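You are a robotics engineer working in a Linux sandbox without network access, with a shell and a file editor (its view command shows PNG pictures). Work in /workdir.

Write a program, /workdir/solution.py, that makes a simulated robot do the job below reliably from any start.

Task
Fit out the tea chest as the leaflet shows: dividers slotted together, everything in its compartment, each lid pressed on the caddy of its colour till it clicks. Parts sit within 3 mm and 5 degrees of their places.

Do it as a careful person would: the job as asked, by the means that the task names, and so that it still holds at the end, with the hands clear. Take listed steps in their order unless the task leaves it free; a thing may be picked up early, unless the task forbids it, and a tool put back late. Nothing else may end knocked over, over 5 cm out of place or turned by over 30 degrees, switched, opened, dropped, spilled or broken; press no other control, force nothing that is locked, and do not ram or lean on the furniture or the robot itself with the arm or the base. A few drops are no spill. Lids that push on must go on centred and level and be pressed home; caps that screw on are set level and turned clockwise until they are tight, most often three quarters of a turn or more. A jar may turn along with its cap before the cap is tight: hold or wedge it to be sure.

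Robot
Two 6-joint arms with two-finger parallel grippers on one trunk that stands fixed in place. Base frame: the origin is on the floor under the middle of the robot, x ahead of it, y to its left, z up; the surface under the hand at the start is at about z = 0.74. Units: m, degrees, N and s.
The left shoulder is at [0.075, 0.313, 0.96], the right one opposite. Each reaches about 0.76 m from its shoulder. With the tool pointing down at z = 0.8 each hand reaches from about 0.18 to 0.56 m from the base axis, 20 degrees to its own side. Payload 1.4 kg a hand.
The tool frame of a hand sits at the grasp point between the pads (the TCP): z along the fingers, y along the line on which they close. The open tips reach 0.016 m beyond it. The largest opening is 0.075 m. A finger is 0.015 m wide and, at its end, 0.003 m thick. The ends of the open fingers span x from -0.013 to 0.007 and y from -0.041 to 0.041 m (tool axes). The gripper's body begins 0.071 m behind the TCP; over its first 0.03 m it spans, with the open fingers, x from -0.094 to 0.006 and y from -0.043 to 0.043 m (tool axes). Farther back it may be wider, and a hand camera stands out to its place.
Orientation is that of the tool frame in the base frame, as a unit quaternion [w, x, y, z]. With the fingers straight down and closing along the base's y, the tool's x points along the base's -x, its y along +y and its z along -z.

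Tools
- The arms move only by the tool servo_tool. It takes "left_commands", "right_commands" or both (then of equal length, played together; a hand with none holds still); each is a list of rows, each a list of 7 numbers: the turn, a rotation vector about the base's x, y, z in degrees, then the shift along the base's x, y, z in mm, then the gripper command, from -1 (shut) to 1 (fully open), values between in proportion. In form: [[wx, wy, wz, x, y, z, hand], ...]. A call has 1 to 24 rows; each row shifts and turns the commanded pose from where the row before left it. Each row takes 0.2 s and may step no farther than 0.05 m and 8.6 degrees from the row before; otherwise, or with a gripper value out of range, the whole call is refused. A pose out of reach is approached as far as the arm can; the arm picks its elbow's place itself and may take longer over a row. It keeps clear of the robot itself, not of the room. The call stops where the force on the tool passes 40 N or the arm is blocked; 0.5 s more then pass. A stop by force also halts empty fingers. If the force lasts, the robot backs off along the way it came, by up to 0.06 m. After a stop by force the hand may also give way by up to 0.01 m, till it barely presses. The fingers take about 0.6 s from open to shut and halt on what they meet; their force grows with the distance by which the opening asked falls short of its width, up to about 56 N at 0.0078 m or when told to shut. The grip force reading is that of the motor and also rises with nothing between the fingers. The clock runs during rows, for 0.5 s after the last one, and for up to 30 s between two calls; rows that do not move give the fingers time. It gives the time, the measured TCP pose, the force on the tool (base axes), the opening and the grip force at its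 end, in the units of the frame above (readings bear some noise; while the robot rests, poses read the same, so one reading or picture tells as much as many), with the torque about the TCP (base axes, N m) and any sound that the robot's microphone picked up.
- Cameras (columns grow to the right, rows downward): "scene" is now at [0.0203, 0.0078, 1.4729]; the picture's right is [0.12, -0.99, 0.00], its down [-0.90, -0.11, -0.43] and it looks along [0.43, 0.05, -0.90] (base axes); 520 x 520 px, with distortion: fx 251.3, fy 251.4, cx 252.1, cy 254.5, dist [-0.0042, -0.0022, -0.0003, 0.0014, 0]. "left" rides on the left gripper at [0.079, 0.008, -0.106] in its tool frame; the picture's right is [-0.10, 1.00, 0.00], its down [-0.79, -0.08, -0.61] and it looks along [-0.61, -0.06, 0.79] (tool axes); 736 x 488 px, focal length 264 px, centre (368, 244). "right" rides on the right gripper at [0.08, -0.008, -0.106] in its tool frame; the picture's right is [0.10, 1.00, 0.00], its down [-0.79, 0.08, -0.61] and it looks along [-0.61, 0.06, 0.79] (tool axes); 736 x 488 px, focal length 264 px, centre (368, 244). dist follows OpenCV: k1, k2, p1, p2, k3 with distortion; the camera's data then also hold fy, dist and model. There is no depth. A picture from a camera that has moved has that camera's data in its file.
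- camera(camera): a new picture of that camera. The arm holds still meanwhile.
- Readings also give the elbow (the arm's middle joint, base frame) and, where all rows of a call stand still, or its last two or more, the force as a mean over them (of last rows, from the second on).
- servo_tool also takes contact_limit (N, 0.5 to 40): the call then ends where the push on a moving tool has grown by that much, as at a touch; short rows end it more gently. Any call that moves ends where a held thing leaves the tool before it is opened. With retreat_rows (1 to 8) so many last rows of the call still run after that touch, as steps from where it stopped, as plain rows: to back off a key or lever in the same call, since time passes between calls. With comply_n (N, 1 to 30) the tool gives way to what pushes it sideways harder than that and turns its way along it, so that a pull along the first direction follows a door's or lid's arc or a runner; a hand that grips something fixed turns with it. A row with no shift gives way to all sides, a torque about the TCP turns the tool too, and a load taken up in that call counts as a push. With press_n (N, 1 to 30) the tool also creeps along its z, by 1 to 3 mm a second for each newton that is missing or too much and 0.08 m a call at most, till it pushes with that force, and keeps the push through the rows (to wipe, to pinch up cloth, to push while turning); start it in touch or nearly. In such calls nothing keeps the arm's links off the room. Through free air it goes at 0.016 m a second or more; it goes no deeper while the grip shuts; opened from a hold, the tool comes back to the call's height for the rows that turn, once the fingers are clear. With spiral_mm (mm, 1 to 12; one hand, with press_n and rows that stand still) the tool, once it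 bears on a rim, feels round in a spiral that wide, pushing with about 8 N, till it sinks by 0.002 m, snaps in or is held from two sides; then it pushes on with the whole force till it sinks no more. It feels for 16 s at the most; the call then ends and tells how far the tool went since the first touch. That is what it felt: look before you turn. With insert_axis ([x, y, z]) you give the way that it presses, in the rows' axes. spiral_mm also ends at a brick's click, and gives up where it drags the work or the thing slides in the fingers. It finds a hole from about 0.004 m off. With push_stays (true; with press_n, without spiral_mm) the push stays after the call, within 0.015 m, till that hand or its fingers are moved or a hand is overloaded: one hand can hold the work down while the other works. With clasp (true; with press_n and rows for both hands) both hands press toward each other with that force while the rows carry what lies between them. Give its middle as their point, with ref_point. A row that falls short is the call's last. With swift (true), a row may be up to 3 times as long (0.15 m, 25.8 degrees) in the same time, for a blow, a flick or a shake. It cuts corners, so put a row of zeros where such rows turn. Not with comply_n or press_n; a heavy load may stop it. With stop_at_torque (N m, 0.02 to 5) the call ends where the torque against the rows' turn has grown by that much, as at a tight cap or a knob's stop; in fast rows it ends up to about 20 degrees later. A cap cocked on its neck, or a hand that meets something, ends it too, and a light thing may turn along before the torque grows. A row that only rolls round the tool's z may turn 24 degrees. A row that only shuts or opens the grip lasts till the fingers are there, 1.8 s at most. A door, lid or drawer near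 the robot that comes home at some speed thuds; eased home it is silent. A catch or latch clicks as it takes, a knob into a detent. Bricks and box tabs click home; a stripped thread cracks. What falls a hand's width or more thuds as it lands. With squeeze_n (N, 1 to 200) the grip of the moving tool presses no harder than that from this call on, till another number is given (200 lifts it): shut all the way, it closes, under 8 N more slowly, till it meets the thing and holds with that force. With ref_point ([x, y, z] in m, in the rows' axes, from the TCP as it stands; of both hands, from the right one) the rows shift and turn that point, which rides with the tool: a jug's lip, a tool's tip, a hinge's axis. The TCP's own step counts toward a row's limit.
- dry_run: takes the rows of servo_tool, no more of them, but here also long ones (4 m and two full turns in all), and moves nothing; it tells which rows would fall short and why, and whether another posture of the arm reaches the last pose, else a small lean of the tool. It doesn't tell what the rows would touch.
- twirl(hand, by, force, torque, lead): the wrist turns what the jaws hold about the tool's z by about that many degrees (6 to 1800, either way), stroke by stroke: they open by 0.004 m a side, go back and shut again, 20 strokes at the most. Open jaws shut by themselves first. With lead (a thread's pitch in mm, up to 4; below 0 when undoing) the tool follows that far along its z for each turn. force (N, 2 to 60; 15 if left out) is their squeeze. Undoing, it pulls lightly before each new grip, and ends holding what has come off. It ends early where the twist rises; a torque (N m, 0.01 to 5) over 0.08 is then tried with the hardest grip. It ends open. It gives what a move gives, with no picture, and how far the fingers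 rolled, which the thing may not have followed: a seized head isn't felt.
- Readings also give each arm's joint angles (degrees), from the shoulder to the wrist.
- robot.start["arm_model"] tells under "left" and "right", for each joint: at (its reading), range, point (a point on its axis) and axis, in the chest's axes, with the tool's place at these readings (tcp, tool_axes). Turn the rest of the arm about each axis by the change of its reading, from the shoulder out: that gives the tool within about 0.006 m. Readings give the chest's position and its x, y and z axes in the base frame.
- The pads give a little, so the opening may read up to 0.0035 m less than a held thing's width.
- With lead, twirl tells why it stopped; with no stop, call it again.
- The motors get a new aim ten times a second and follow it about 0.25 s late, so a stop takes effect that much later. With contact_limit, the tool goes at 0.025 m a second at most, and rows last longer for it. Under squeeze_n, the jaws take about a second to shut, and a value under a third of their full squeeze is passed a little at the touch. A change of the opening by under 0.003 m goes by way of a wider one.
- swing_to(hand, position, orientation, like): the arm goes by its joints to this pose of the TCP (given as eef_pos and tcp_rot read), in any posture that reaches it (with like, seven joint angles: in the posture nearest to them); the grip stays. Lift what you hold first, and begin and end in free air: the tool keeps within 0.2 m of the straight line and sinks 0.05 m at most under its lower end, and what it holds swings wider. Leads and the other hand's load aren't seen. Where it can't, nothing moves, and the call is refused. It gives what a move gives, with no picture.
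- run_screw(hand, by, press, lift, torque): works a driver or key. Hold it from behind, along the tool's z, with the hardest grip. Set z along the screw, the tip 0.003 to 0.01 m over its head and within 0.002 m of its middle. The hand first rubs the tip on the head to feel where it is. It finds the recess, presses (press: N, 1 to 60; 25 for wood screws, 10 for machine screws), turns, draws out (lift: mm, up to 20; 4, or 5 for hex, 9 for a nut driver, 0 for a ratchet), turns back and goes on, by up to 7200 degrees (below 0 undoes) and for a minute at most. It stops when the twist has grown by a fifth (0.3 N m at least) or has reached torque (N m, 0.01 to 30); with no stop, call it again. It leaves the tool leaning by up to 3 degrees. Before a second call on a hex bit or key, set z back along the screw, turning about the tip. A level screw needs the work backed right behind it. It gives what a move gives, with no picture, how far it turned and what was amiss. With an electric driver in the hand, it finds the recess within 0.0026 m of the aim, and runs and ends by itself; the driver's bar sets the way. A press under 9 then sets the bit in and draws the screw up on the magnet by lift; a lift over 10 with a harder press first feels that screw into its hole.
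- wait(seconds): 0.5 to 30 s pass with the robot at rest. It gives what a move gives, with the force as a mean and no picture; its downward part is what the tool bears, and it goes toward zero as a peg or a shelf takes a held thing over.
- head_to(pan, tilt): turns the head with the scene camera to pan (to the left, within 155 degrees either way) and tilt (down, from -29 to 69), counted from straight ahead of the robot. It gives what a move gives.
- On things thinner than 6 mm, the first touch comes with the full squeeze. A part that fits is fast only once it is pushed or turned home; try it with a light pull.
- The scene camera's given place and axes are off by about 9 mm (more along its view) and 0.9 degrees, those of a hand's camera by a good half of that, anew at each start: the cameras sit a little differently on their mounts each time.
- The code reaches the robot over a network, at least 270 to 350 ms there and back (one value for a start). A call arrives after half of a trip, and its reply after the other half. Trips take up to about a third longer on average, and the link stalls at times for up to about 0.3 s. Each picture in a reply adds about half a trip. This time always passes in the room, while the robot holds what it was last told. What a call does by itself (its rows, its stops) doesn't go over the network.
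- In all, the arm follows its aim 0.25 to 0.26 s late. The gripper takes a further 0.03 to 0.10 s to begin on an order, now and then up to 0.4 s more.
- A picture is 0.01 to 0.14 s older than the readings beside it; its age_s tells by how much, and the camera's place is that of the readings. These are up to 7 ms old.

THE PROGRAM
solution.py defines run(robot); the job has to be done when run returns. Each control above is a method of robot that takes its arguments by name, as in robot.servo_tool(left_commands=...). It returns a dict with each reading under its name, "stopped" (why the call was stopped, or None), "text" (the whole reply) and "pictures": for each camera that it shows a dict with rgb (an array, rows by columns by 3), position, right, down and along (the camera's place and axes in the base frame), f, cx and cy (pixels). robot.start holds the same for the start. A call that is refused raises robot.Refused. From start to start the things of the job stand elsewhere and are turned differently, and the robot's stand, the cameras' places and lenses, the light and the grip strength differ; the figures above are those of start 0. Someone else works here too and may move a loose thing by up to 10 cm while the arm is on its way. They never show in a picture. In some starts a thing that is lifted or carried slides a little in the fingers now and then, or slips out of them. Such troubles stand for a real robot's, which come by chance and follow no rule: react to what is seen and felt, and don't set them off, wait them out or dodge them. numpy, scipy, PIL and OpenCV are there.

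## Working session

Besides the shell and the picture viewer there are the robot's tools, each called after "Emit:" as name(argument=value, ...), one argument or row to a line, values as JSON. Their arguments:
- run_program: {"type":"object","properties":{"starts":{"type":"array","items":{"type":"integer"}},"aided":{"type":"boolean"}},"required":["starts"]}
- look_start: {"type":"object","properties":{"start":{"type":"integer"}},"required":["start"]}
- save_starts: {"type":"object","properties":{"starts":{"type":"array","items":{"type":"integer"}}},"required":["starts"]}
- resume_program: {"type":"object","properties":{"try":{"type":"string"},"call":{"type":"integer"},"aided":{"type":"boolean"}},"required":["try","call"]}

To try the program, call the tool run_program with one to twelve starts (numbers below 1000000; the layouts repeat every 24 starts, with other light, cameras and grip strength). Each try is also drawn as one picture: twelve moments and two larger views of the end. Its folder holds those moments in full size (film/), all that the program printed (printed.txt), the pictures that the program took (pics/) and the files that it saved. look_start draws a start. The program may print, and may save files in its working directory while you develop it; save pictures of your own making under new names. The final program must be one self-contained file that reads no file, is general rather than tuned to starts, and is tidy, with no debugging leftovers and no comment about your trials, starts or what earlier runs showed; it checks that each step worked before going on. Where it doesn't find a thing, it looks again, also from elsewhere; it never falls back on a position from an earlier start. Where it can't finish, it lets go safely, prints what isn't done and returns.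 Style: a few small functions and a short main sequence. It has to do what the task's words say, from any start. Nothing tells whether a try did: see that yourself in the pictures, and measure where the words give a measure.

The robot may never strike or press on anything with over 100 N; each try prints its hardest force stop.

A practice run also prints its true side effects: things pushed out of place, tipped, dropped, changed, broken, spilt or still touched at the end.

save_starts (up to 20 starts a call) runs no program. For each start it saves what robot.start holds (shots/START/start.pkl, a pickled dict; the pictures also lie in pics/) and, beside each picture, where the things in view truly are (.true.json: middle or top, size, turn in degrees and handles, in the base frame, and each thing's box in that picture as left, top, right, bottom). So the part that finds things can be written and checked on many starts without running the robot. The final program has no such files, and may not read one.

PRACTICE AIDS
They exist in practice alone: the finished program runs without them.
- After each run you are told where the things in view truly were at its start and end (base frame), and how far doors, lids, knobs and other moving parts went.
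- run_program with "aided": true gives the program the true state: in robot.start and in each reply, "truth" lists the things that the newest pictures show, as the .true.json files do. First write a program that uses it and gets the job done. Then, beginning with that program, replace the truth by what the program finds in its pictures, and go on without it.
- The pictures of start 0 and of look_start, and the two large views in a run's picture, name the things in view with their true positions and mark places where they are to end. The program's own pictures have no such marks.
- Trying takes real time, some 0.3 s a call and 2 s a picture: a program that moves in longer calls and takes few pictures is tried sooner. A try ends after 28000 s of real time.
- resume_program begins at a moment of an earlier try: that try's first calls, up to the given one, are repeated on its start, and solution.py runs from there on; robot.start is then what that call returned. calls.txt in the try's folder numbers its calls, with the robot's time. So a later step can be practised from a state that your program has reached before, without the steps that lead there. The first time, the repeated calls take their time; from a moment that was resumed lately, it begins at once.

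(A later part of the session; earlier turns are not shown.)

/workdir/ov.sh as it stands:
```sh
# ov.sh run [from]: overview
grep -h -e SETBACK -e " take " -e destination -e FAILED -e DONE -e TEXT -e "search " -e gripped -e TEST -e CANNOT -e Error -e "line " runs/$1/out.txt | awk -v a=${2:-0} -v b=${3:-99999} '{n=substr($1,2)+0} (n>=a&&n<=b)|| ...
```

```bash
cd /workdir && cat src/h_bench.py src/z_main.py
```

```text
# ---------------------------------------------------------------- the bench

FLOOR, DEPTH, LID_SEAT = 8., 37.7, 50.
IN_PLANE = np.array([1, 0, 1, 0, 1, 0])
TEAS = ("green", "yellow", "red", "blue", "purple")
ROW = (112, 56, 0, -56, -112)
# The leaflet, in its order: what goes where in the chest.
LEAFLET = (
    [("long divider", "wood", shift(z=FLOOR) @ turn(Z, 90))]
    + [("short divider", "wood", shift(0, y, FLOOR)) for y in (-84, -28, 28, 84)]
    + [("caddy", tea, shift(28, y, FLOOR)) for tea, y in zip(TEAS, ROW)]
    + [("lid", tea, shift(28, y, FLOOR + LID_SEAT)) for tea, y in zip(TEAS, ROW)]
    + [("carton", "pink", shift(-28, 0, FLOOR))]
    + [("jar", colour, shift(-28, y, FLOOR))
       for colour, y in (("amber", -112), ("white", -56), ("white", 56), ("amber", 112))])


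class Slot:
    """A place in the chest, and the part that has been put there."""

    def __init__(self, kind, colour, place):
        self.kind, self.colour, self.place, self.part = kind, colour, place, None
        self.tolerance, self.steps_left, self.blocked = 2., 26, False

    def __str__(self):
        return f"{self.colour} {self.kind} at y = {self.place[Y, 3]:.0f} mm"

    def suits(self, part):
        return (part.kind, part.colour) == (self.kind, self.colour)

    def filled(self):
        return self.part is not None and self.part.stowed

    def miss(self, chest):
        """How far the part is off its place, in mm; a degree counts as 0.6 mm."""
        off = inv(chest.pose @ self.place) @ self.part.pose
        heading = 0 if self.part.round else abs((heading_of(off) + 45) % 90 - 45)
        return max(norm(place_of(off)), .6 * lean_of(off), .6 * heading)

    def done(self, chest):
        """Whether the part sits well enough. A caddy is centred when it gets its lid."""
        return self.filled() and self.miss(chest) < min(self.tolerance, 2.8) + 3 * (self.kind == "caddy")


class Bench:
    """The arms, and what is known of the table: the chest, the parts, and their slots."""

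    def __init__(self, robot):
        self.arms = [Arm(robot, "left", 1), Arm(robot, "right", -1)]
        self.slots = [Slot(*entry) for entry in LEAFLET]
        self.parts = [Thing(kind, colour) for kind, colour, _ in LEAFLET]
        self.robot, self.chest, self.bounds, self.chest_lost = robot, None, None, False

    def get_to_know(self):
        """Calibrates the arms, and finds the chest, the table's edges and the parts."""
        for arm in self.arms:
            arm.park()
        self.chest = find_chest(self.robot)
        views = survey(self.arms, self.chest, table_spots(self.chest), calibrate(self.arms, self.chest))
        self.bounds = table_bounds(views, self.chest)
        detect(views, [self.chest] + self.parts, self.parts, table_floor(self.bounds))
        LOG('bounds', self.bounds - place_of(self.chest.pose), 'missing', [str(part) for part in self.parts if part.pose is None])

    def clear_view(self):
        for arm in self.arms:
            arm.rise()
            if not arm.load:
                arm.set_grip(FULL_OPENING)
            arm.park()

    def search(self, thing):
        """Looks for a thing around where it was last seen, or else for all loose ones anew."""
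        spots, floors = table_spots(self.chest), table_floor(self.bounds)
        wanted = [part for part in self.parts if part.pose is None]
        if thing.searches > 1 or thing.last_seen is not None and self.over_chest(thing.last_seen):
            floors = np.vstack([floors, chest_floors(self.chest)])
        if thing.last_seen is not None and thing.searches % 2 == 0:
            spots = spots[norm((spots - thing.last_seen)[:, :2]) < 140]
            floors = floors[norm((floors - thing.last_seen)[:, :2]) < 220]
        else:
            wanted = [part for part in self.parts if not part.stowed]
        thing.searches += 1
        self.clear_view()
        views = survey(self.arms, self.chest, spots)
        for part in wanted:
            part.pose = None
        detect(views, [self.chest] + self.parts, wanted, floors)
        LOG('search', thing, None if thing.pose is None else untwist(thing.pose))
        if thing.pose is None:
            raise Setback(f"the {thing} is not to be seen")

    def search_chest(self):
        self.clear_view()
        self.set_chest(find_chest(self.robot).pose)
        self.chest_lost = False

    def other(self, arm):
        return self.arms[arm is self.arms[0]]

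    def part(self, kind, colour):
        return next(part for part in self.parts if (part.kind, part.colour) == (kind, colour))

    def seat_for(self, part, *preferred):
        """The pose in the chest that the part is bound for."""
        slots = [*preferred, *sorted(self.slots, key=Slot.filled)]
        return self.chest.pose @ next(slot.place for slot in slots if slot.suits(part))

    def assign(self, slot, part):
        for other in self.slots:
            if other.part is part:
                other.part = None
        slot.part = part

    def ready(self, slot):
        """Whether the earlier steps that the slot builds on are done."""
        return all(other.filled() for other in self.slots[:self.slots.index(slot)]
                   if "divider" in other.kind or slot.kind == "lid" and other.colour == slot.colour)

    def join(self, slot, arm):
        """Notes that the lid in the arm's fingers and its caddy are one thing from now on."""
        lid, caddy, lower = slot.part, self.part("caddy", slot.colour), shift(z=-LID_SEAT)
        closed = Thing("closed caddy", slot.colour, lid.pose @ lower)
        arm.load, arm.grasp, arm.goes_left = (closed, arm.load[1] @ lower), arm.tool, 2
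        slot.kind, slot.place, slot.part = closed.kind, slot.place @ lower, closed
        self.parts = [part for part in self.parts if part not in (lid, caddy)] + [closed]
        self.slots = [other for other in self.slots if other.part is not caddy]

    def loose_parts(self, *but):
        return [part for part in self.parts if part.pose is not None and not part.stowed and part not in but]

    def solids(self, *but):
        return solids_of([self.chest] + self.parts, but)

    def screens(self, view, *but):
        """All that may hide something from a hand's camera, the other hand included."""
        other = self.other(view.arm)
        return self.solids(*but) + hand_solids(other.tool, other.opening)

    def over_chest(self, point):
        return (abs(apply(inv(self.chest.pose), point))[:2] < self.chest.size[:2] / 2).all()

    def gap_at(self, pose):
        """By how much the fingers may open wider than a thing at the pose."""
        return RELEASE_GAP if self.over_chest(place_of(pose)) else PICK_GAP

    def set_chest(self, pose):
        for part in self.parts:
            if part.stowed:
                part.pose = pose @ inv(self.chest.pose) @ part.pose
        self.chest.pose = pose

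    def dividers(self):
        return [part for part in self.parts if part.stowed and "divider" in part.kind]

    def chest_edges(self, eye):
        """The edges of the chest, and the far top edges of the dividers in it."""
        edges = self.chest.edges(eye)
        for part in self.dividers():
            seat = inv(self.chest.pose) @ part.pose
            away = -np.sign(apply(inv(seat), eye)[Y])
            ends = apply(seat, np.array([(x * part.size[X], 2 * away, part.size[Z]) for x in (-.47, .47)]))
            edges += line(*ends, seat[:3, Y] * away, part.colour)
        return edges

    def chest_in(self, view):
        """The chest's pose as the picture shows it."""
        start = shift(*self.chest.pose[:2, 3], TABLE) @ turn(Z, heading_of(self.chest.pose))
        screens = self.screens(view, self.chest, *self.dividers())
        for slack in (4, 12, 30):
            fit = Fit(view, self.chest_edges, start, start, (slack, slack, 2.5, .6, .6, slack / 4), screens)
            LOG('  chest', view.arm.name, fit.offset, 'q', fit.quality, 'shown', fit.shown, norm(fit.spread.T))
            SHOW(view, fit, 'chest')
            if fit.quality > .6:
                return fit.pose
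        self.chest_lost = True
        raise Setback("the chest is not where it was")

    def look_at_chest(self, arm):
        view = arm.look()
        self.set_chest(self.chest_in(view))
        return view

    def standing(self, view, part):
        """Fits a part that stands on the chest's floor."""
        seat = inv(self.chest.pose) @ part.pose
        start = self.chest.pose @ shift(*seat[:2, 3], FLOOR) @ turn(Z, heading_of(seat))
        fit = Fit(view, part.edges, start, start, (2.5, 2.5, .3, .1, .1, 3), self.screens(view, part))
        LOG('  standing', part, untwist(inv(self.chest.pose) @ fit.pose), 'q', fit.support, fit.tint, 'shown', fit.shown)
        SHOW(view, fit, str(part))
        return fit

    def check(self, view, part):
        """Takes from a picture where a part stands in the chest. Tells whether it shows."""
        fit = self.standing(view, part)
        if fit.found():
            part.pose = fit.pose
        TRUTH('stowed', self, part)
        return fit.found()

    def measure_standing(self, arm):
        """Takes from a picture how the load sits in the fingers while it stands in the chest."""
        thing = arm.load[0]
        self.check(self.look_at_chest(arm), thing)
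        arm.load = thing, inv(arm.tool) @ thing.pose

    def review(self):
        """Looks from several sides at where the parts stand in the chest."""
        sightings = {part: [] for part in self.parts if part.stowed and part not in self.dividers()}
        self.clear_view()
        for view in survey(self.arms, self.chest, self.chest.corners()):
            self.set_chest(self.chest_in(view))
            for part, seen in sightings.items():
                fit = self.standing(view, part)
                if fit.found():
                    seen.append((untwist(inv(part.pose) @ fit.pose), (fit.shown * fit.support) ** 2))
        for part, seen in sightings.items():
            if seen:
                offsets, weights = zip(*seen)
                part.pose = part.pose @ twist(np.average(offsets, 0, weights))
                TRUTH('review', self, part)
            else:
                part.lose("is not in its compartment")

    def sight(self, arm, thing, slack, height):
        """Takes a thing's pose from a new picture."""
        view = self.look_at_chest(arm) if self.over_chest(place_of(thing.pose)) else arm.look()
        if thing.stowed:
            self.check(view, thing)
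            return
        fit = refit(view, thing, thing.pose, slack, self.screens(view, thing), height)
        LOG('  sight', thing, step_between(thing.pose, fit.pose), 'q', fit.support, fit.tint, 'shown', fit.shown, norm(fit.spread.T))
        SHOW(view, fit, str(thing))
        if not fit.found():
            raise thing.lose("is not where it was")
        thing.pose = fit.pose

    def measure(self, arm, watcher=None):
        """Takes from pictures where the chest is, and how the arm's load sits in its fingers.

        A watcher's side view adds how the load has slid and turned between the pads.
        """
        view, thing = self.look_at_chest(arm), arm.load[0]
        start, pinch = arm.tool @ twist(untwist(arm.load[1]) * IN_PLANE), arm.tool @ shift(z=PINCH)
        if watcher:
            side = watcher.look()
            side.pose = self.chest.pose @ inv(self.chest_in(side)) @ side.pose
        for spread in ((3, .7, 3, .6, 4, .6), (8, 1, 8, 1, 12, 1)):
            fit = Fit(view.uncovered(), thing.edges, start, pinch, spread,
                      self.screens(view, thing) + hand_solids(arm.tool, arm.opening))
            LOG('  load', thing, fit.offset, 'q', fit.support, fit.tint, 'shown', fit.shown, norm(fit.spread.T))
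            SHOW(view, fit, 'load')
            if watcher:
                fit = Fit(side, thing.edges, fit.pose if fit.found() else start, pinch,
                          spread * IN_PLANE + .01, self.screens(side, thing))
                LOG('  side', thing, fit.offset, 'q', fit.support, fit.tint, 'shown', fit.shown, norm(fit.spread.T))
                SHOW(side, fit, 'load')
            if fit.found():
                thing.pose, arm.load = fit.pose, (thing, inv(arm.tool) @ fit.pose)
                TRUTH('held', self, thing)
                return view
        raise Setback(f"the {thing} is not to be seen in the fingers")


# ---------------------------------------------------------------- the job

def easiest(bench, goals):
    """The cost, the arm and the plan that bring one of the things to its goal most easily."""
    plans = [Plan(bench, thing, goal) for thing, goal in goals.items()]
    options = [(plan.taking(arm)[0], arm, plan) for plan in plans for arm in bench.arms]
    LOG('PLAN', [(str(plan.thing), arm.name, round(float(cost), 1)) for cost, arm, plan in options])
    return min(options, key=lambda option: option[0], default=(np.inf, None, None))


def helpers(bench, thing, cost):
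    """Things to move first if one is hard to get at, with their goals: rakes for a far lid, then neighbours."""
    loose = bench.loose_parts(thing)
    arm = min(bench.arms, key=lambda arm: norm(shoulder(arm.side) - place_of(thing.pose)))
    if thing.kind == "lid" and cost > RISKY_COST and norm((shoulder(arm.side) - place_of(thing.pose))[:2]) > FAR_OFF:
        yield {part: rake_start(bench, arm, part, thing) for part in loose if part.kind in ("jar", "caddy")}
    gaps = {part: distances(place_of(part.middle()), thing.solids()) for part in loose if "divider" not in part.kind}
    for part in sorted(gaps, key=gaps.get):
        if np.isinf(cost) and gaps[part] < 140:
            yield {part: bench.seat_for(part)}


def choose(bench, slot):
    """The arm and the plan for the slot's part, or for a helper if that is hard to get at."""
    parts = [slot.part] if slot.filled() else [part for part in bench.parts if slot.suits(part) and not part.stowed]
    for part in parts:
        if part.pose is None and part.searches < (5 if all(twin.pose is None for twin in parts) else 2):
            bench.search(part)
    parts = [part for part in parts if part.pose is not None]
    direct = easiest(bench, {part: bench.seat_for(part, slot) for part in parts})
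    detours = helpers(bench, parts[0], direct[0]) if parts and not slot.filled() else []
    for cost, arm, plan in itertools.chain((easiest(bench, goals) for goals in detours), [direct]):
        if np.isfinite(cost):
            return arm, plan
    slot.blocked = not parts or parts[0].searches > 1 or slot.filled()
    if not slot.blocked:
        parts[0].pose = None
    raise Setback(f"no {slot.colour} {slot.kind} is within reach")


def stow(bench, arm, slot, pose):
    """Brings the arm's load from above into its slot."""
    placing = Placing(bench, arm, slot, pose)
    view = placing.approach()
    if "divider" in slot.kind:
        return placing.slot_in()
    placing.press_on(view) if slot.kind == "lid" else placing.lower_in()
    placing.set_down()


def amend(bench, arm, slot):
    """Centres a part that stands in its compartment, and that the arm has gripped there."""
    placing = Placing(bench, arm, slot, arm.load[0].pose)
    slot.tolerance += .1
    bench.measure_standing(arm)
    placing.set_down()


def advance(bench, slot):
    """Brings the slot's part one step on: nearer, to a stop on the table, into the chest, or to rights."""
    for arm in bench.arms:
        arm.rise()
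    if bench.chest_lost:
        bench.search_chest()
    arm, amending = next((arm for arm in bench.arms if arm.load), None), slot.filled()
    arm, plan = (arm, Plan(bench, arm.load[0], bench.seat_for(arm.load[0], slot))) if arm else choose(bench, slot)
    bench.other(arm).park()
    if not arm.load:
        take(bench, arm, plan)
    if amending:
        return amend(bench, arm, slot)
    raking = not bench.over_chest(place_of(plan.poses[0]))
    pose, final = plan.destination(arm, arm.goes_left > 0 and (raking or slot.suits(plan.thing)))
    LOG('destination', final, untwist(pose), 'tilt', 180 - lean_of(arm.holding(pose)), 'margin', arm.joints_for(arm.holding(pose))[1])
    arm.goes_left -= 1
    if not final:
        put_down(bench, arm, pose)
    elif raking:
        rake_in(arm, pose, bench.part("lid", slot.colour))
    else:
        stow(bench, arm, slot, pose)


def attempt(step, *arguments):
    """Takes a step, and tells whether it went through."""
    try:
        step(*arguments)
    except Setback as setback:
        LOG('SETBACK', setback)
        print(f"Setback: {setback}.")
        return False
    return True


def fill(bench, slot):
    """Works on a slot till its part sits well, or it is time to give up. Tells whether it does."""
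    slot.blocked = False
    for arm in bench.arms:
        arm.tried = []
    for _ in range(min(10, slot.steps_left)):
        slot.steps_left -= 1
        attempt(advance, bench, slot)
        if slot.done(bench.chest) or slot.blocked or not bench.ready(slot):
            break
    LOG('DONE' if slot.done(bench.chest) else 'FAILED', slot, 26 - slot.steps_left, slot.filled() and slot.miss(bench.chest))
    return slot.done(bench.chest)


def withdraw(bench):
    """Puts down what a hand still holds, and takes the hands away."""
    for arm in sorted(bench.arms, key=lambda arm: arm.load is not None):
        if arm.load:
            pose, _ = Plan(bench, arm.load[0], bench.seat_for(arm.load[0])).destination(arm, False)
            put_down(bench, arm, pose)
        arm.rise()
        arm.park()


def persist(step, *arguments):
    return any(attempt(step, *arguments) for _ in range(3))


def fill_all(bench):
    """Fills the slots in the leaflet's order. One that fails has its turn again after the next success."""
    failed = []
    while waiting := [slot for slot in bench.slots
                      if slot not in failed and bench.ready(slot) and not slot.done(bench.chest)]:
        failed = [] if fill(bench, waiting[0]) else failed + waiting[:1]
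        if failed and not persist(withdraw, bench):
            return


def fit_out(bench):
    """Fills the slots, looks the whole over, and mends what is amiss."""
    for _ in range(5):
        fill_all(bench)
        if any(arm.load for arm in bench.arms):
            return
        persist(bench.review)
        for slot in bench.slots:
            slot.tolerance = max(slot.tolerance, 2.5)
        if all(slot.done(bench.chest) or slot.blocked or not (slot.steps_left and bench.ready(slot))
               for slot in bench.slots):
            return


def run(robot):
    bench = Bench(robot)
    if persist(bench.get_to_know):
        fit_out(bench)
    persist(withdraw, bench)
    for slot in bench.slots:
        if not slot.done(bench.chest):
            print(f"Not done: the {slot}.")
```

```bash
cd /workdir && cat src/i_skills.py zdev.py
```

```text
# ---------------------------------------------------------------- taking and placing

def take(bench, arm, plan):
    """Looks at the thing from above and from close by, and grips it."""
    thing = plan.thing
    arm.set_grip(FULL_OPENING)
    arm.travel(arm.raised(plan.taking(arm)[2], CRUISE))
    bench.sight(arm, thing, 8, 4)
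    cost, way, grasp = plan.taking(arm)
    LOG('take', thing, arm.name, cost, 'tilt', 180 - lean_of(grasp), 180 - lean_of(way), 'at', untwist(thing.pose))
    if np.isinf(cost):
        raise Setback(f"the {arm.name} hand cannot get at the {thing}")
    thing.pose = grasp @ inv(way)
    arm.tried.append(grasp)
    width = thing.size[pinched_axis(thing.pose, grasp)]
    opening = width + bench.gap_at(thing.pose)
    tips = apply(grasp, finger_sections(opening)[:, 0].reshape(-1, 3))[:, Z].min()
    above = shift(z=2 * thing.middle()[Z, 3] - thing.bottom(thing.pose) + 9 - tips)
    arm.set_grip(opening)
    if norm(step_between(arm.tool, grasp)[3:]) > 15:
        arm.travel(above @ grasp)
    else:
        arm.slide(above @ grasp)
    bench.sight(arm, thing, 3, 2)
    grasp = thing.pose @ way
    arm.settle(above @ grasp, bench.gap_at(thing.pose) / 7, 5)
    arm.slide(grasp, 8)
    arm.settle(grasp, 1.5, 3)
    if norm(place_of(grasp) - place_of(arm.tool)) > 6:
        raise Setback(f"the fingers do not get round the {thing}")
    arm.grip_now(0)
    LOG('gripped', thing, arm.opening, step_between(grasp, arm.tool))
    if not width * .93 - 1.8 < arm.opening < width + 2.5:
        arm.grip_now(opening)
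        raise thing.lose("was missed")
    thing.stowed, thing.taken_at = False, thing.pose
    arm.grasp, arm.goes_left = arm.tool, 4 if "divider" in thing.kind else 2
    arm.load = thing, twist(untwist(inv(arm.tool) @ grasp) * IN_PLANE) @ inv(way)


def let_go(bench, arm, stowed=False):
    """Opens the fingers as far as there is room, and draws the hand up."""
    thing, arm.load = arm.load[0], None
    thing.stowed = stowed
    arm.grip_now(thing.size[pinched_axis(thing.pose, arm.tool)] + bench.gap_at(thing.pose))
    arm.rise()


def put_down(bench, arm, pose):
    """Puts the load on the table."""
    thing = arm.load[0]
    for _ in range(3):
        arm.travel(arm.holding(shift(z=25) @ pose))
        arm.settle(arm.holding(shift(z=23) @ pose), .6 if "divider" in thing.kind else 3)
        arm.lean(arm.holding(shift(z=-2.5) @ pose), 5)
        if thing.bottom(thing.pose) < thing.bottom(pose) + 6:
            break
    let_go(bench, arm)
    thing.pose = shift(*(place_of(thing.pose) - place_of(pose))[:2]) @ pose


def rake_in(arm, start, lid):
    """Sweeps the load round the far side of a lid, which draws the lid nearer."""
    outward = unit((place_of(lid.pose) - shoulder(arm.side)) * [1, 1, 0])
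    push = unit((place_of(lid.pose) - place_of(start)) * [1, 1, 0])
    arm.travel(arm.holding(shift(z=22) @ start))
    arm.settle(arm.holding(shift(z=20) @ start), 2)
    arm.slide(arm.holding(start), 8)
    arm.settle(arm.holding(start), 2, 3)
    arm.slide(arm.holding(shift(*48 * push + 8 * outward) @ start), 5)
    lid.pose = shift(*38 * push) @ lid.pose


class Placing:
    """An arm bringing its load to its seat in the chest."""

    def __init__(self, bench, arm, slot, pose):
        """Of the turns that the load may have in its place, the seat has that of the pose."""
        self.bench, self.arm, self.slot = bench, arm, slot
        bench.assign(slot, arm.load[0])
        heading = heading_of(inv(bench.chest.pose @ slot.place) @ pose)
        self.heading = heading if slot.part.round else 90 * round(heading / 90)

    @property
    def thing(self):
        return self.slot.part

    @property
    def seat(self):
        return self.bench.chest.pose @ self.slot.place @ turn(Z, self.heading)

    def at(self, offset):
        """The tool pose at which the load is off its seat by the offset."""
        return self.arm.holding(self.seat @ offset)

    def over(self, height):
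        return self.at(shift(z=height))

    def offset(self):
        return inv(self.seat) @ self.thing.pose

    def heights(self):
        """How high both ends of the load's foot are over the seat."""
        return apply(self.offset(), np.outer((-.5, .5), (self.thing.size[X], 0, 0)))[:, Z]

    def approach(self):
        """Carries the load over its seat, and looks at both. Gives the picture."""
        self.arm.travel(self.arm.raised(self.over(0), CRUISE))
        view = self.bench.measure(self.arm)
        lowest = self.over(RELEASE_HEIGHT * self.thing.tall)
        if np.isinf(tool_costs(self.bench, self.arm, self.thing, self.seat, lowest[None], 1)[0]):
            raise Setback(f"the {self.thing} has shifted in the fingers")
        return view

    def watcher(self):
        """Brings the other hand's camera to where it sees the load from the side, and the chest."""
        watcher, holder = self.bench.other(self.arm), hand_solids(self.arm.tool, self.arm.opening)
        points = np.vstack([self.thing.corners(), self.bench.chest.corners()])
        tools = vantages(watcher, self.bench.chest)
        eyes = place_of(tools @ watcher.mount)
        rays = apply(inv(self.thing.middle(self.seat @ shift(z=DEPTH))), eyes)
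        merits = 400 * in_sight(watcher, tools, points).mean(1) - norm(rays) + 250 * np.minimum(abs(unit(rays)[:, Y]), .7)
        merits -= 1e3 * (distances(apply(tools, hand_points(FULL_OPENING)[::2]), holder + self.thing.solids()).min(1) < 60)
        merits -= 100 * watcher.staleness(tools)
        for joints in (self.arm.joints, self.arm.joints_for(self.over(0))[0]):
            merits -= 200 * ramp(arm_gap(watcher.side, watcher.joints_for(tools)[0], joints), ARM_GAP + 5, ARM_GAP - 30)
        best = np.argsort(-merits)[:40]
        watcher.tried.append(tools[max(best, key=lambda k: merits[k] - 400 * hidden(eyes[k], points, holder).mean())])
        watcher.set_grip(FULL_OPENING)
        watcher.travel(watcher.tried[-1])
        return watcher

    def enter(self, watcher):
        """Lines a divider up over its grooves and dips it, aiming a little aside if it is caught."""
        outward = unit(apply(inv(self.seat), shoulder(self.arm.side))[:2] * -1)
        aim = first = outward * [-.8, 0]
        for _ in range(8):
            self.arm.slide(self.at(shift(*aim, DEPTH + 8)), 8)
            self.bench.measure(self.arm, watcher)
            LOG('hover', untwist(self.offset()), self.heights() - DEPTH)
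            self.arm.settle(self.at(shift(*aim, DEPTH + 6)), .5, 9)
            LOG('aimed', untwist(inv(shift(*aim)) @ self.offset()), aim[0], aim[1], aim[1])
            self.arm.lean(self.at(shift(*aim, DEPTH - 14)), 7)
            self.bench.measure(self.arm, watcher)
            LOG('entered', untwist(self.offset()), self.heights() - DEPTH)
            if self.heights().max() < DEPTH - 6:
                return
            aim = np.clip(aim - .3 * self.offset()[:2, 3].clip(-2, 2), first - 1.2, first + 1.2)
        raise Setback(f"the {self.thing} does not find its grooves")

    def slot_in(self):
        """Enters a divider in its grooves, pushes it home, and looks at it once it is let go."""
        bench, arm, watcher = self.bench, self.arm, self.watcher()
        self.enter(watcher)
        for _ in range(3):
            arm.lean(self.over(-3), 3)
            bench.measure(arm, watcher)
            LOG('down', untwist(self.offset()), self.heights())
            if not 3 < self.heights().max() < DEPTH - 6:
                break
        if self.heights().max() > 6:
            raise Setback(f"the {self.thing} does not go down")
        let_go(bench, arm)
        view = bench.look_at_chest(watcher)
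        fit = Fit(view, self.thing.edges, self.seat, self.thing.middle(self.seat), (.5, .1, 3, .1, 2, .1),
                  bench.screens(view, self.thing))
        SHOW(view, fit, 'seated')
        self.thing.pose = fit.pose
        LOG('seated', untwist(self.offset()), self.heights(), fit.quality, fit.shown)
        if not fit.found():
            raise self.thing.lose("is not in its grooves")
        if self.heights().max() > 2.5:
            raise Setback(f"the {self.thing} has not gone home")
        self.thing.pose, self.thing.stowed = self.seat, True

    def lower_in(self):
        """Lowers a caddy, a jar or the carton into its compartment."""
        self.arm.slide(self.over(DEPTH + 7))
        self.bench.measure(self.arm)
        self.arm.settle(self.over(DEPTH + 4))
        self.arm.lean(self.over(DEPTH - 20), 4)
        if self.heights().mean() > DEPTH - 11:
            raise Setback(f"the {self.thing} has caught on an edge")

    def press_on(self, view):
        """Sets a lid on its caddy, and presses it till it clicks."""
        bench, arm, caddy = self.bench, self.arm, self.bench.part("caddy", self.thing.colour)

        def on_caddy(height):
            return self.at(shift(*place_of(inv(self.seat) @ caddy.pose)[:2], height))

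        bench.check(view, caddy)
        arm.slide(on_caddy(18))
        bench.measure(arm)
        arm.settle(on_caddy(14), .5)
        TRUTH('over', bench, self.thing)
        arm.clicked = False
        with contextlib.suppress(Setback):
            arm.lean(on_caddy(1), 2)
            LOG('on caddy', untwist(self.offset()))
            TRUTH('on', bench, self.thing)
            for force in (6, 12, 17, 22):
                on_rim = force > 6 and self.heights().mean() > 4.5
                if not (arm.clicked or on_rim):
                    arm.press(force)
                    LOG('pressed', untwist(self.offset()))
        if not (arm.clicked and arm.load):
            raise Setback(f"the {self.thing} has not clicked")
        bench.join(self.slot, arm)
        arm.press(2)
        bench.measure_standing(arm)

    def set_down(self):
        """Centres the load just over its seat, lets it go, and looks where it has come to rest."""
        bench, arm, aim = self.bench, self.arm, self.arm.allowances[self.thing.kind]
        arm.slide(self.at(shift(*aim, RELEASE_HEIGHT + 1)), 8)
        if self.heights().mean() < 18:
            with contextlib.suppress(Setback):
                bench.look_at_chest(arm)
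                arm.settle(self.at(shift(*aim, RELEASE_HEIGHT)), .5)
        LOG('release', arm.load and untwist(self.offset()), aim)
        if not arm.load or self.heights().mean() > 8:
            raise Setback(f"the {self.thing} has not come down to its seat")
        let_go(bench, arm, stowed=True)
        released = self.offset()[:2, 3]
        self.thing.pose = self.seat @ shift(*released)
        if bench.check(bench.look_at_chest(arm), self.thing):
            arm.allowances[self.thing.kind] = np.clip(aim + .25 * (released - self.offset()[:2, 3] - aim), -2, 2)
        else:
            bench.review()


import pickle, time, traceback
_out = open('out.txt', 'w'); _clock = [0, 0, 0]; _last = [None, None]
np.set_printoptions(precision=2, suppress=True, linewidth=200)
def LOG(*a):
    print('[%d p%d t%d]' % tuple(_clock), *['%.2f' % x if isinstance(x, float) else x for x in a], file=_out, flush=True)
class Recorder:
    def __init__(s, robot):
        s._r = robot; s.start = robot.start; s.Refused = robot.Refused; s.f = open('log.pkl', 'wb'); s.put('start', {}, robot.start)
    def put(s, name, kw, r):
        r = dict(r)
        if r.get('pictures'): r['pictures'] = {c: {k: v for k, v in p.items() if k != 'rgb' or name == 'start'} for c, p in r['pictures'].items()}
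        pickle.dump((name, kw, r), s.f); s.f.flush()
    def __getattr__(s, name):
        def call(**kw):
            r = getattr(s._r, name)(**kw); _last[0] = r; _clock[0] += 1; _clock[1] += name == 'camera'; _clock[2] = r.get('clock', _clock[2]); s.put(name, kw, r)
            if name != 'camera':
                extra = [l for l in r['text'].split('\n') if not l.startswith(('clock', 'left_', 'right_', 'chest ', 'head ', 'left joints', 'right joints', 'stops so far'))]
                if extra: LOG('TEXT', *extra)
            return r
        return call
_run = run
def run(robot):
    t, c = time.time(), time.process_time(); _last[1] = robot.start
    try: _run(Recorder(robot))
    except Exception: LOG(traceback.format_exc()); print(traceback.format_exc()[-300:])
    LOG('real', time.time() - t, 'cpu', time.process_time() - c)
_shown = [None, 0]
def SHOW(view, fit, text):
    if _shown[0] is not view: _shown[:] = [view, 0, view.rgb[:, :, ::-1].copy()]
    im = _shown[2]; _shown[1] += 1
    if hasattr(fit, 'debug'):
        px, n, fo, w, sh, miss = fit.debug
        for u, ww, s, m in zip(px + view.centre, w, sh, miss):
            if s: cv2.circle(im, tuple(np.round(u * 8).astype(int).tolist()), 5, (0, 255, 0) if ww > 0 and abs(m) < .8 else (255, 0, 255), -1, cv2.LINE_AA, 3)
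    cv2.putText(im, 'p%d %s q%.2f' % (_clock[1], text, fit.quality), (3, 15 * _shown[1]), 0, .5, (0, 255, 255))
    cv2.imwrite('f%03d.jpg' % _clock[1], im)

def TRUTH(tag, bench, thing):
    rel = untwist(inv(bench.chest.pose) @ thing.pose)
    T = [t for t in (_last[0].get('truth') or []) if t['name'].startswith({'amber': 'honey', 'white': 'creamer', 'wood': 'long'}.get(thing.colour, thing.colour)) or t['name'] == 'long divider']
    LOG('TRUTH', tag, thing, rel, [(t['name'], t['centre'], t['yaw'], t['tilt']) for t in T])
def MODE(slots):
    return slots
_withdraw = withdraw
def withdraw(bench):
    _withdraw(bench)
    for s in bench.slots:
        if s.filled(): LOG('FINAL', s, untwist(inv(bench.chest.pose @ s.place) @ s.part.pose))
```

```bash
cd /workdir && cat src/d_arm.py
```

```text
# ---------------------------------------------------------------- arms

TABLE, MAT = 740., 8.
CRUISE = TABLE + 92
# By how many degrees each joint trails its command through friction, and gives under 1 N m.
FRICTION = np.array([.24, .38, .3, .3, .24, .19])
SOFTNESS = np.array([1., 1, 1, 4.2, 4.2, 4.2])
# By how many degrees the base joint trails its motor, whose angle is what is read.
PLAY = .09
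# What may be amiss with an arm: joint offsets, the seat of its hand, the seat of its base.
ERROR_SPREAD = np.array([.8, 1, 1, 4, 3, 4, 1, 1, .7, .3, .3, .2, 10, 2.5, 4, .25, .8, .01])
# How far ahead of its seat a thing is aimed at first, for the way it settles as the fingers open.
ALLOWANCES = {"caddy": (-1., 0.), "closed caddy": (1.1, 0.), "carton": (.3, 0.), "jar": (.2, 0.)}
PARKED = np.array([-25., -22, 112, 78, 90, -25])


def camera_pose(picture):
    pose = shift(*np.multiply(picture["position"], 1000))
    axes = np.transpose([picture[axis] for axis in ("right", "down", "along")])
    pose[:3, :3] = Rotation.from_matrix(axes).as_matrix()
    return pose


def tool_reading(reply, name):
    w, x, y, z = reply[f"{name}_tcp_rot"]
    pose = shift(*np.multiply(reply[f"{name}_eef_pos"], 1000))
    pose[:3, :3] = Rotation.from_quat([x, y, z, w]).as_matrix()
    return pose


def white_of(rgb):
    pixels = rgb[::4, ::4].reshape(-1, 3).astype(float)
    brightness = pixels.sum(1)
    return np.median(pixels[brightness >= np.percentile(brightness, 85)], 0)


class Arm:
    """One arm. Its methods take and give true poses; joint angles are as they are read."""

    def __init__(self, robot, name, side):
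        self.robot, self.name, self.side = robot, name, side
        self.error = np.zeros(len(ERROR_SPREAD))
        self.grip, self.load, self.white, self.clicked = 1., None, None, False
        self.grasp, self.goes_left, self.allowances = None, 0, dict(ALLOWANCES)
        self.joints, self.tried = inverse(side, tool_reading(robot.start, name))[0], []
        self.take_reading(robot.start)
        self.aim, self.command, self.drift = self.joints, self.joints, np.zeros(6)
        self.given_mount = inv(forward(side, self.joints)) @ camera_pose(robot.start["pictures"][name])
        self.mount = self.given_mount

    def take_reading(self, reply):
        self.opening = reply[f"{self.name}_grip_width"] * 1000
        self.reply = reply
        self.follow(tool_reading(reply, self.name))

    def follow(self, reading):
        """Takes the joint angles, and the place of the load, from a tool pose as it is read."""
        joints = inverse(self.side, reading)[0]
        self.lag = np.clip(joints[0] - self.joints[0], -PLAY, PLAY)
        self.joints = joints - [self.lag, 0, 0, 0, 0, 0]
        if self.load:
            self.load[0].pose = self.tool @ self.load[1]

    @staticmethod
    def joint_errors(joints, error):
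        """By how much the joints truly differ from their readings: offsets, and sag."""
        out = np.sin(np.radians(np.cumsum(joints[..., 1:4], -1) - [0, ELBOW_BEND, 0]))
        return error[:6] + out @ [[0, .57, 0, 0, 0, 0], [0, .3, .15, 0, 0, 0], [0, 0, .1, .7, 0, 0]]

    def base_error(self, error):
        return shift(*shoulder(self.side)) @ twist(error[12:]) @ shift(*-shoulder(self.side))

    def tool_at(self, joints, error=None):
        error = self.error if error is None else error
        true = joints + self.joint_errors(joints, error)
        return self.base_error(error) @ forward(self.side, true) @ twist(error[6:12])

    @property
    def tool(self):
        return self.tool_at(self.joints)

    def joints_for(self, tool):
        """The joint readings for the pose(s), and the margin left to the arm's limits."""
        tool = inv(self.base_error(self.error)) @ tool @ inv(twist(self.error[6:12]))
        true, slack = inverse(self.side, tool)
        joints = true - self.joint_errors(true - self.joint_errors(true, self.error), self.error)
        room = np.minimum(joints - LOWEST, HIGHEST - joints).min(-1) - 3
        return joints, np.minimum(np.minimum(room, slack - 2), joints[..., 2] - ELBOW_BEND - 6)

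    def drawn_in(self, tool, margin=0):
        """The pose, drawn toward the shoulder as far as it takes to reach it with the margin."""
        inward = unit((shoulder(self.side) - place_of(tool)) * [1, 1, 0])
        poses = shift(*np.outer(inward, np.arange(0, 150, 2))) @ tool
        margins = self.joints_for(poses)[1]
        return poses[np.argmax(margins > (margin if margins.max() > margin else 0))]

    def staleness(self, tools):
        """How much each of the poses is like one that has been tried for the same part."""
        return sum(np.exp(-norm(step_between(tools, tried) / [40, 40, 40, 25, 25, 25]) ** 2) for tried in self.tried)

    def points(self):
        """Points on the hand and on what it holds, in the tool frame."""
        points = hand_points(self.opening)
        if self.load:
            thing, hold = self.load
            points = np.vstack([points, thing.corners(hold)])
        return points

    def bottom(self, tool):
        return apply(tool, self.points())[..., Z].min(-1)

    def send(self, path):
        """Commands a list of joint angles, and makes sure of the load."""
        path = [self.command, *path]
        path = [self.command] + [row for a, b in zip(path, path[1:]) for row in self.swing(a, b, 48, 8.4)]
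        poses = forward(self.side, np.array(path))
        rows = [[*map(float, step[3:]), *map(float, step[:3]), self.grip]
                for step in step_between(poses[:-1], poses[1:])]
        for first in range(0, len(rows), 24):
            try:
                reply = self.robot.servo_tool(**{f"{self.name}_commands": rows[first:first + 24]})
            except self.robot.Refused as refusal:
                self.rebase()
                raise Setback(f"a move of the {self.name} arm was refused: {refusal}")
            self.take_reading(reply)
            self.command = path[min(first + 24, len(rows))]
            self.clicked |= "snap" in reply["text"] or "click" in reply["text"]
            trouble = reply["stopped"] or "out of reach" in reply["text"] and "out of reach"
            if trouble:
                self.rebase()
            if self.load and self.opening < .7 * self.load[0].size[Y] - 1.5:
                thing, self.load = self.load[0], None
                raise thing.lose("has slipped out")
            if trouble:
                raise Setback(f"the {self.name} arm fell short: {trouble}")

    def rebase(self):
        """Lets the place where the arm has come to rest count as its aim."""
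        self.aim, self.command = self.joints, self.joints + self.drift

    def push(self, path):
        """Leads the joints along a path, each commanded ahead by what friction holds back."""
        commands = []
        for joints in path:
            self.drift = np.clip(self.drift + 8 * (joints - self.aim), -FRICTION, FRICTION)
            self.aim = joints
            commands.append(joints + self.drift)
        self.send(commands + commands[-1:])

    def move(self, path):
        """Follows a path through free air."""
        self.push(path)
        if norm(place_of(self.tool) - place_of(self.tool_at(self.aim))) > 12:
            self.push([self.aim])
        miss = step_between(self.tool, self.tool_at(self.aim))
        LOG('  move', self.name, len(path), 'miss', -miss, 'F', self.reply[f'{self.name}_force'])
        self.rebase()
        if norm(miss[:3]) > 35:
            raise Setback(f"the {self.name} arm did not get where it was sent")

    def swing(self, start, end, pace=36., turning=7.):
        """Rows that lead by the joints from start to end."""
        for count in itertools.count(1):
            path = np.linspace(start, end, count + 1)
            poses = forward(self.side, path)
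            steps = step_between(poses[:-1], poses[1:])
            if norm(steps[:, :3]).max() <= pace and norm(steps[:, 3:]).max() <= turning:
                return list(path[1:])

    def line(self, start, goal, pace):
        """Rows that lead straight from the joint angles at start to the goal pose."""
        pose = self.tool_at(start)
        step = step_between(pose, goal)
        count = int(max(norm(step[:3]) / pace, norm(step[3:]) / min(6, pace / 2))) + 1
        path = [start]
        for k in range(1, count + 1):
            path += self.swing(path[-1], self.joints_for(self.drawn_in(stepped(pose, step * k / count)))[0])
        return path[1:]

    def raised(self, tool, height):
        return self.drawn_in(shift(z=max(0, height - self.bottom(tool))) @ tool, 6)

    def route(self, goal):
        """Rows that lead up, over all that stands on the table, and down to the goal.

        The arm strays more on a long swing, which therefore goes higher.
        """
        lowest = CRUISE + 18 * ramp(norm((place_of(goal) - place_of(self.tool))[:2]), 40, 280)
        for height in lowest + np.arange(0, 120, 10):
            up, over = (self.raised(pose, height) for pose in (self.tool_at(self.aim), goal))
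            across = self.swing(self.joints_for(up)[0], self.joints_for(over)[0])
            if self.bottom(self.tool_at(np.array(across))).min() > lowest - 4:
                break
        rise = self.line(self.aim, up, 25)
        rise += rise[-1:] * (len(rise) > 1)
        descent = self.line(across[-1], goal, 20)
        return rise + across + across[-1:] * (len(descent) > 1) + descent

    def travel(self, goal):
        self.move(self.route(goal))

    def slide(self, goal, pace=12.):
        self.move(self.line(self.aim, goal, pace))

    def rise(self):
        """Draws the hand straight up, clear of all that stands on the table."""
        if self.bottom(self.tool) < CRUISE - 10:
            self.move(self.line(self.aim, self.raised(self.tool, CRUISE), 10))

    def settle(self, goal, within=.7, tries=6):
        """Nudges the load, or else the fingertips, to the goal; the height may be less exact."""
        points = self.load[0].corners(self.load[1]) if self.load else np.array([[0, 0, 16.]])
        lead = self.joints.copy()
        for _ in range(tries):
            miss = apply(goal, points) - apply(self.tool, points)
            if (np.maximum(norm(miss[:, :2]), abs(miss[:, Z]) - 1.3) < within + norm(points) / 200).all():
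                break
            aim = self.drawn_in(shift(z=-np.clip(miss[:, Z].mean(), -.7, .7)) @ goal)
            nudge = .8 * (self.joints_for(aim)[0] - self.joints)
            lead += nudge
            nudge[0] += .8 * (np.clip(5 * nudge[0], -PLAY, PLAY) - self.lag)
            self.send([self.command + nudge])
            held_up = norm(jacobian(self.side, self.joints)[:3] @ (lead - self.joints)) > 14
            if held_up:
                self.send([self.command + self.joints - lead])
            self.drift = np.clip(self.command - self.joints, -FRICTION, FRICTION)
            self.rebase()
            LOG('    nudge', step_between(goal, self.tool))
            if held_up:
                raise Setback(f"something holds the {self.name} hand up")

    def lean(self, goal, pace):
        """Aims at a goal that something may be in the way of."""
        self.push(self.line(self.aim, goal, pace))
        LOG('  lean', self.name, 'miss', step_between(goal, self.tool), 'F', self.reply[f'{self.name}_force'], self.reply[f'{self.name}_wrist_torque'])

    def press(self, force):
        """Pushes straight down with the force, till the next move."""
        give = SOFTNESS * np.degrees(jacobian(self.side, self.joints)[Z]) * -force / 1000
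        self.send([*np.linspace(self.command, self.aim + self.drift + give, 7)[[1, 2, 3, 4, 5, 6, 6, 6]]])
        LOG('  press', force, 'miss', step_between(self.tool_at(self.aim), self.tool), 'F', self.reply[f'{self.name}_force'], self.clicked)

    def park(self):
        if abs(self.joints - PARKED).max() > 3:
            self.travel(self.tool_at(PARKED))

    def holding(self, pose):
        """The tool pose at which the load has the given pose."""
        return pose @ inv(self.load[1])

        """The opening that the fingers take with the next move."""
        self.grip = float(np.clip(2 * opening / FULL_OPENING - 1, -1, 1))

    def grip_now(self, opening):
        self.set_grip(opening)
        self.push([self.aim])

    def look(self):
        picture = self.robot.camera(camera=self.name)["pictures"][self.name]
        self.follow(camera_pose(picture) @ inv(self.given_mount))
        if self.white is None:
            self.white = white_of(picture["rgb"])
        view = View(picture, self.tool @ self.mount, self.white)
        view.cover(self.tool, self.opening)
        view.arm, view.joints = self, self.joints
        return view
```

```bash
cd /workdir && sh ov.sh 023_start124 | tail -25; echo; sh ov.sh 023_start119 | tail -25
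```

```text
[545] destination True [479 -182 746 -0 0 20] tilt 4 margin 32
[560] DONE amber jar at y = -112 mm 2 1
[560] SETBACK no green lid is within reach
[560] FAILED green lid at y = 112 mm 9 False
[563] take white jar left 6 tilt 35 35 at [459 432 738 0 -0 14]
[570] gripped white jar 40 [-0 0 -1 0 -0 0]
[570] destination True [479 -127 747 0 -0 -48] tilt 35 margin 38
[591] DONE white jar at y = -56 mm 1 1
[591] SETBACK no green lid is within reach
[591] FAILED green lid at y = 112 mm 10 False
[595] take white jar left 3 tilt 24 25 at [610 349 743 0 0 -17]
[600] gripped white jar 40 [-1 0 -5 -0 0 -0]
[600] destination True [479 -15 744 -0 0 -47] tilt 24 margin 54
[614] DONE white jar at y = 56 mm 1 0
[614] SETBACK no green lid is within reach
[614] FAILED green lid at y = 112 mm 11 False
[617] take amber jar left 14 tilt 54 55 at [681 471 735 -0 0 -10]
[621] gripped amber jar 40 [0 -1 -2 -0 0 -0 ]
[621] destination False [373 -6 740 0 0 -40 ] tilt 54 margin 33
[630] take amber jar left 2 tilt 14 15 at [374 -6 738 -0 0 -37]
[634] gripped amber jar 40 [0 0 -0 0 -0 0 ]
[634] destination True [480 38 743 -0 0 -36 ] tilt 15 margin 41
[649] DONE amber jar at y = 112 mm 2 0
[649] SETBACK no green lid is within reach
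[649] FAILED green lid at y = 112 mm 12 False

[653] gripped amber jar 40 [-0 0 -1 -0 0 0]
[660] DONE amber jar at y = -112 mm 3 1
[660] SETBACK no green lid is within reach
[660] FAILED green lid at y = 112 mm 10 False
[663] take white jar left 7 tilt 35 35 at [521 360 748 0 -0 22]
[667] gripped white jar 40 [-0 0 0 0 0 0]
[667] destination True [490 -117 747 -0 0 -51 ] tilt 34 margin 37
[680] DONE white jar at y = -56 mm 1 1
[680] SETBACK no green lid is within reach
[680] FAILED green lid at y = 112 mm 11 False
[684] take white jar left 4 tilt 30 30 at [499 457 740 0 -0 -7]
[688] gripped white jar 40 [-0 0 -1 -0 0 0]
[688] destination True [488 -7 746 -0 0 -47] tilt 29 margin 61
[708] DONE white jar at y = 56 mm 1 0
[708] SETBACK no green lid is within reach
[708] FAILED green lid at y = 112 mm 12 False
[711] take amber jar left 13 tilt 49 50 at [737 276 739 0 0 -16]
[716] gripped amber jar 40 [0 -0 -1 0 0 -0]
[716] destination False [381 -63 740 -0 -0 -50 ] tilt 49 margin 49
[726] take amber jar left 2 tilt 14 15 at [379 -63 739 0 0 -49]
[730] gripped amber jar 40 [0 0 -0 0 0 -0 ]
[730] destination True [487 48 748 -0 0 -34] tilt 14 margin 38
[747] DONE amber jar at y = 112 mm 2 0
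[747] SETBACK no green lid is within reach
[747] FAILED green lid at y = 112 mm 13 False
```

```bash
cd /workdir && grep -h -e PLAN -e SETBACK -e destination -e " take " runs/023_start124/out.txt | sed -n 18,50p | cut -c1-260; cat mock2.py
```

```text
[198 p83 t368] PLAN [('green caddy', 'left', inf), ('green caddy', 'right', 10.1)]
[200 p84 t373] take green caddy right 9.66 tilt 34.80 35.00 at [ 672.34 -287.09  738.42   -0.05    0.2    -7.7 ]
[205 p85 t381] destination True [536.78  43.19 749.43   0.18  -0.05  31.83] tilt 35.75 margin 43.92
[223 p89 t405] PLAN [('yellow caddy', 'left', inf), ('yellow caddy', 'right', 6.3)]
[225 p90 t411] take yellow caddy right 6.27 tilt 24.49 25.00 at [ 447.2  -447.11  747.97   -0.02    0.55    5.11]
[232 p91 t420] destination True [536.12 -16.22 747.52   0.38   0.33  42.26] tilt 24.62 margin 31.22
[248 p95 t442] PLAN [('red caddy', 'left', inf), ('red caddy', 'right', 7.1)]
[250 p96 t448] take red caddy right 6.60 tilt 25.66 30.00 at [ 570.72 -516.01  746.47   15.78    2.68  -16.01]
[255 p97 t456] destination True [535.78 -70.87 747.2    0.07  -0.29  45.63] tilt 30.20 margin 58.23
[272 p101 t479] PLAN [('blue caddy', 'left', inf), ('blue caddy', 'right', 5.9)]
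[274 p102 t482] take blue caddy right 5.86 tilt 19.55 20.00 at [ 592.94 -301.58  747.5    -0.31    0.41   -6.37]
[279 p103 t490] destination True [ 535.55 -127.47  747.67   -0.04   -0.13   42.4 ] tilt 20.14 margin 45.56
[295 p107 t510] PLAN [('purple caddy', 'left', 14.9), ('purple caddy', 'right', 4.7)]
[297 p108 t516] take purple caddy right 4.70 tilt 24.26 20.00 at [ 318.09 -294.13  745.39    2.81  -13.81  -18.47]
[301 p109 t523] destination True [ 535.47 -183.87  747.93   -0.09    0.01   48.07] tilt 20.11 margin 45.57
[319 p113 t548] PLAN [('green lid', 'left', inf), ('green lid', 'right', inf)]
[319 p113 t548] PLAN [('amber jar', 'left', inf), ('amber jar', 'right', inf), ('white jar', 'left', inf), ('white jar', 'right', inf), ('white jar', 'left', inf), ('white jar', 'right', inf), ('amber jar', 'left', inf), ('amber jar', 'right', inf)]
[319 p113 t548] SETBACK no green lid is within reach
[346 p125 t603] PLAN [('green lid', 'left', inf), ('green lid', 'right', inf)]
[346 p125 t603] PLAN [('amber jar', 'left', inf), ('amber jar', 'right', inf), ('white jar', 'left', inf), ('white jar', 'right', inf), ('white jar', 'left', inf), ('white jar', 'right', inf), ('amber jar', 'left', inf), ('amber jar', 'right', inf)]
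[346 p125 t603] SETBACK no green lid is within reach
[372 p137 t661] PLAN [('green lid', 'left', inf), ('green lid', 'right', inf)]
[372 p137 t661] PLAN [('amber jar', 'left', inf), ('amber jar', 'right', inf), ('white jar', 'left', inf), ('white jar', 'right', inf), ('white jar', 'left', inf), ('white jar', 'right', inf), ('amber jar', 'left', inf), ('amber jar', 'right', inf)]
[372 p137 t661] SETBACK no green lid is within reach
[372 p137 t661] PLAN [('yellow lid', 'left', 5.5), ('yellow lid', 'right', 5.6)]
[375 p138 t677] take yellow lid left 5.37 tilt 29.58 30.00 at [ 320.   -174.46  738.02    0.29    0.32  -13.56]
[380 p139 t685] destination True [535.7  -15.96 797.77   0.07  -0.2  -59.36] tilt 30.59 margin 35.68
[400 p144 t712] PLAN [('green lid', 'left', inf), ('green lid', 'right', inf)]
[400 p144 t712] PLAN [('amber jar', 'left', inf), ('amber jar', 'right', inf), ('white jar', 'left', inf), ('white jar', 'right', inf), ('white jar', 'left', inf), ('white jar', 'right', inf), ('amber jar', 'left', inf), ('amber jar', 'right', inf)]
[400 p144 t712] SETBACK no green lid is within reach
[401 p144 t720] PLAN [('red lid', 'left', 8.7), ('red lid', 'right', 4.6)]
[403 p145 t724] take red lid right 4.51 tilt 19.48 20.00 at [356.14 -76.7  739.24  -0.35   0.39   2.55]
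[408 p146 t732] destination True [535.23 -70.12 796.47  -0.28   0.15  42.24] tilt 19.97 margin 35.51
from mock import *
import dev
exec(open('src/z_main.py').read(),dev.__dict__)
L=pickle.load(open('layouts.pkl','rb')); start=readlog('010_start0')[0][2]
def layout(k):
    T={(t['name'],tuple(np.round(t['centre'],2))):t for t in L[k]}
    for f in glob.glob(f'shots/{k}/pics/*.true.json'):
        j=json.load(open(f)); j=j if isinstance(j,list) else [v for v in j.values() if isinstance(v,list) and v and isinstance(v[0],dict)][0]
        for t in j:
            if not any(n==t['name'] and norm(np.array(c)-t['centre'])<.02 for n,c in T): T[t['name'],tuple(np.round(t['centre'],2))]=t
    out=[]
    for t in T.values():
        th=thing_of(t)
        if not th: continue
        if th.kind=='lid': th.pose=shift(*th.pose[:2,3],t['foot_top_z'][0]*1000+(4 if t['tilt'] else 0))
        if t['tilt']>60: th.pose=th.middle()@turn(X,90)@shift(z=-th.size[2]/2)
        out.append(th)
    for tea,w in pickle.load(open('lids.pkl','rb'))[k].items():
        if not any(str(t)==tea+' lid' for t in out): out.append(Thing('lid',tea,shift(*w,740)))
    return out
def go(k):
    R=Mock(start); dev.Fit=FakeFit; dev.FRICTION[:]=0; dev.SOFTNESS[:]=0; b=dev.Bench(R); b.parts=layout(k)
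    ld=b.part('long divider','wood'); b.chest=Thing('chest','brown',shift(ld.pose[0,3]+25.5,ld.pose[1,3]-213,740)); c=place_of(b.chest.pose)
    b.bounds=c+np.array([[-232,-600,0],[485,600,1000]])
    for a in b.arms: a.white=np.ones(3)
    ev=[]; cur=[None]
    R.width=lambda n:cur[0].size[1]-1
    def take(bench,arm,plan):
        cur[0]=plan.thing; _take(bench,arm,plan); ev.append('%s%d(%d%s)'%(arm.name[0],180-lean_of(arm.tool),arm.joints_for(arm.tool)[1],'@%d'%inv(arm.load[1])[0,3] if 'long' in plan.thing.kind else ''))
    def let_go(bench,arm,stowed=False):
        ev.append('>%d(%d) '%(180-lean_of(arm.tool),arm.joints_for(arm.tool)[1])); _let(bench,arm,stowed)
    _take,_let,_press=dev.take,dev.let_go,dev.Arm.press; dev.take,dev.let_go=take,let_go
    dev.Arm.press=lambda s,f:setattr(s,'clicked',True)
    def search(th): raise KeyError
    b.search=search; t=time.process_time(); out=[]
    for a in b.arms: a.park()
    b.ready=lambda s:s.kind!='lid' or any(p.stowed and (p.kind,p.colour)==('caddy',s.colour) for p in b.parts)
    for s in b.slots[:int(os.environ.get('N',20))]:
        ev.clear()
        try: ok=dev.fill(b,s)
        except (KeyError,IndexError): ok=None
        if ok is None and not any((p.kind,p.colour)==(s.kind,s.colour) and not p.stowed for p in b.parts): continue
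        out.append(('' if ok else '**')+s.colour[:2]+s.kind[:2]+':'+''.join(ev).strip().replace(' ',','))
    print(k,c[:2].round(),' '.join(out),'calls',R.calls,'pics',R.pics,'rows',R.rows,'cpu %d'%(time.process_time()-t),flush=True)
    dev.take,dev.let_go,dev.Arm.press=_take,_let,_press
VERB[0]=int(os.environ.get('V',0))
for k in sys.argv[1:]: go(int(k))
```

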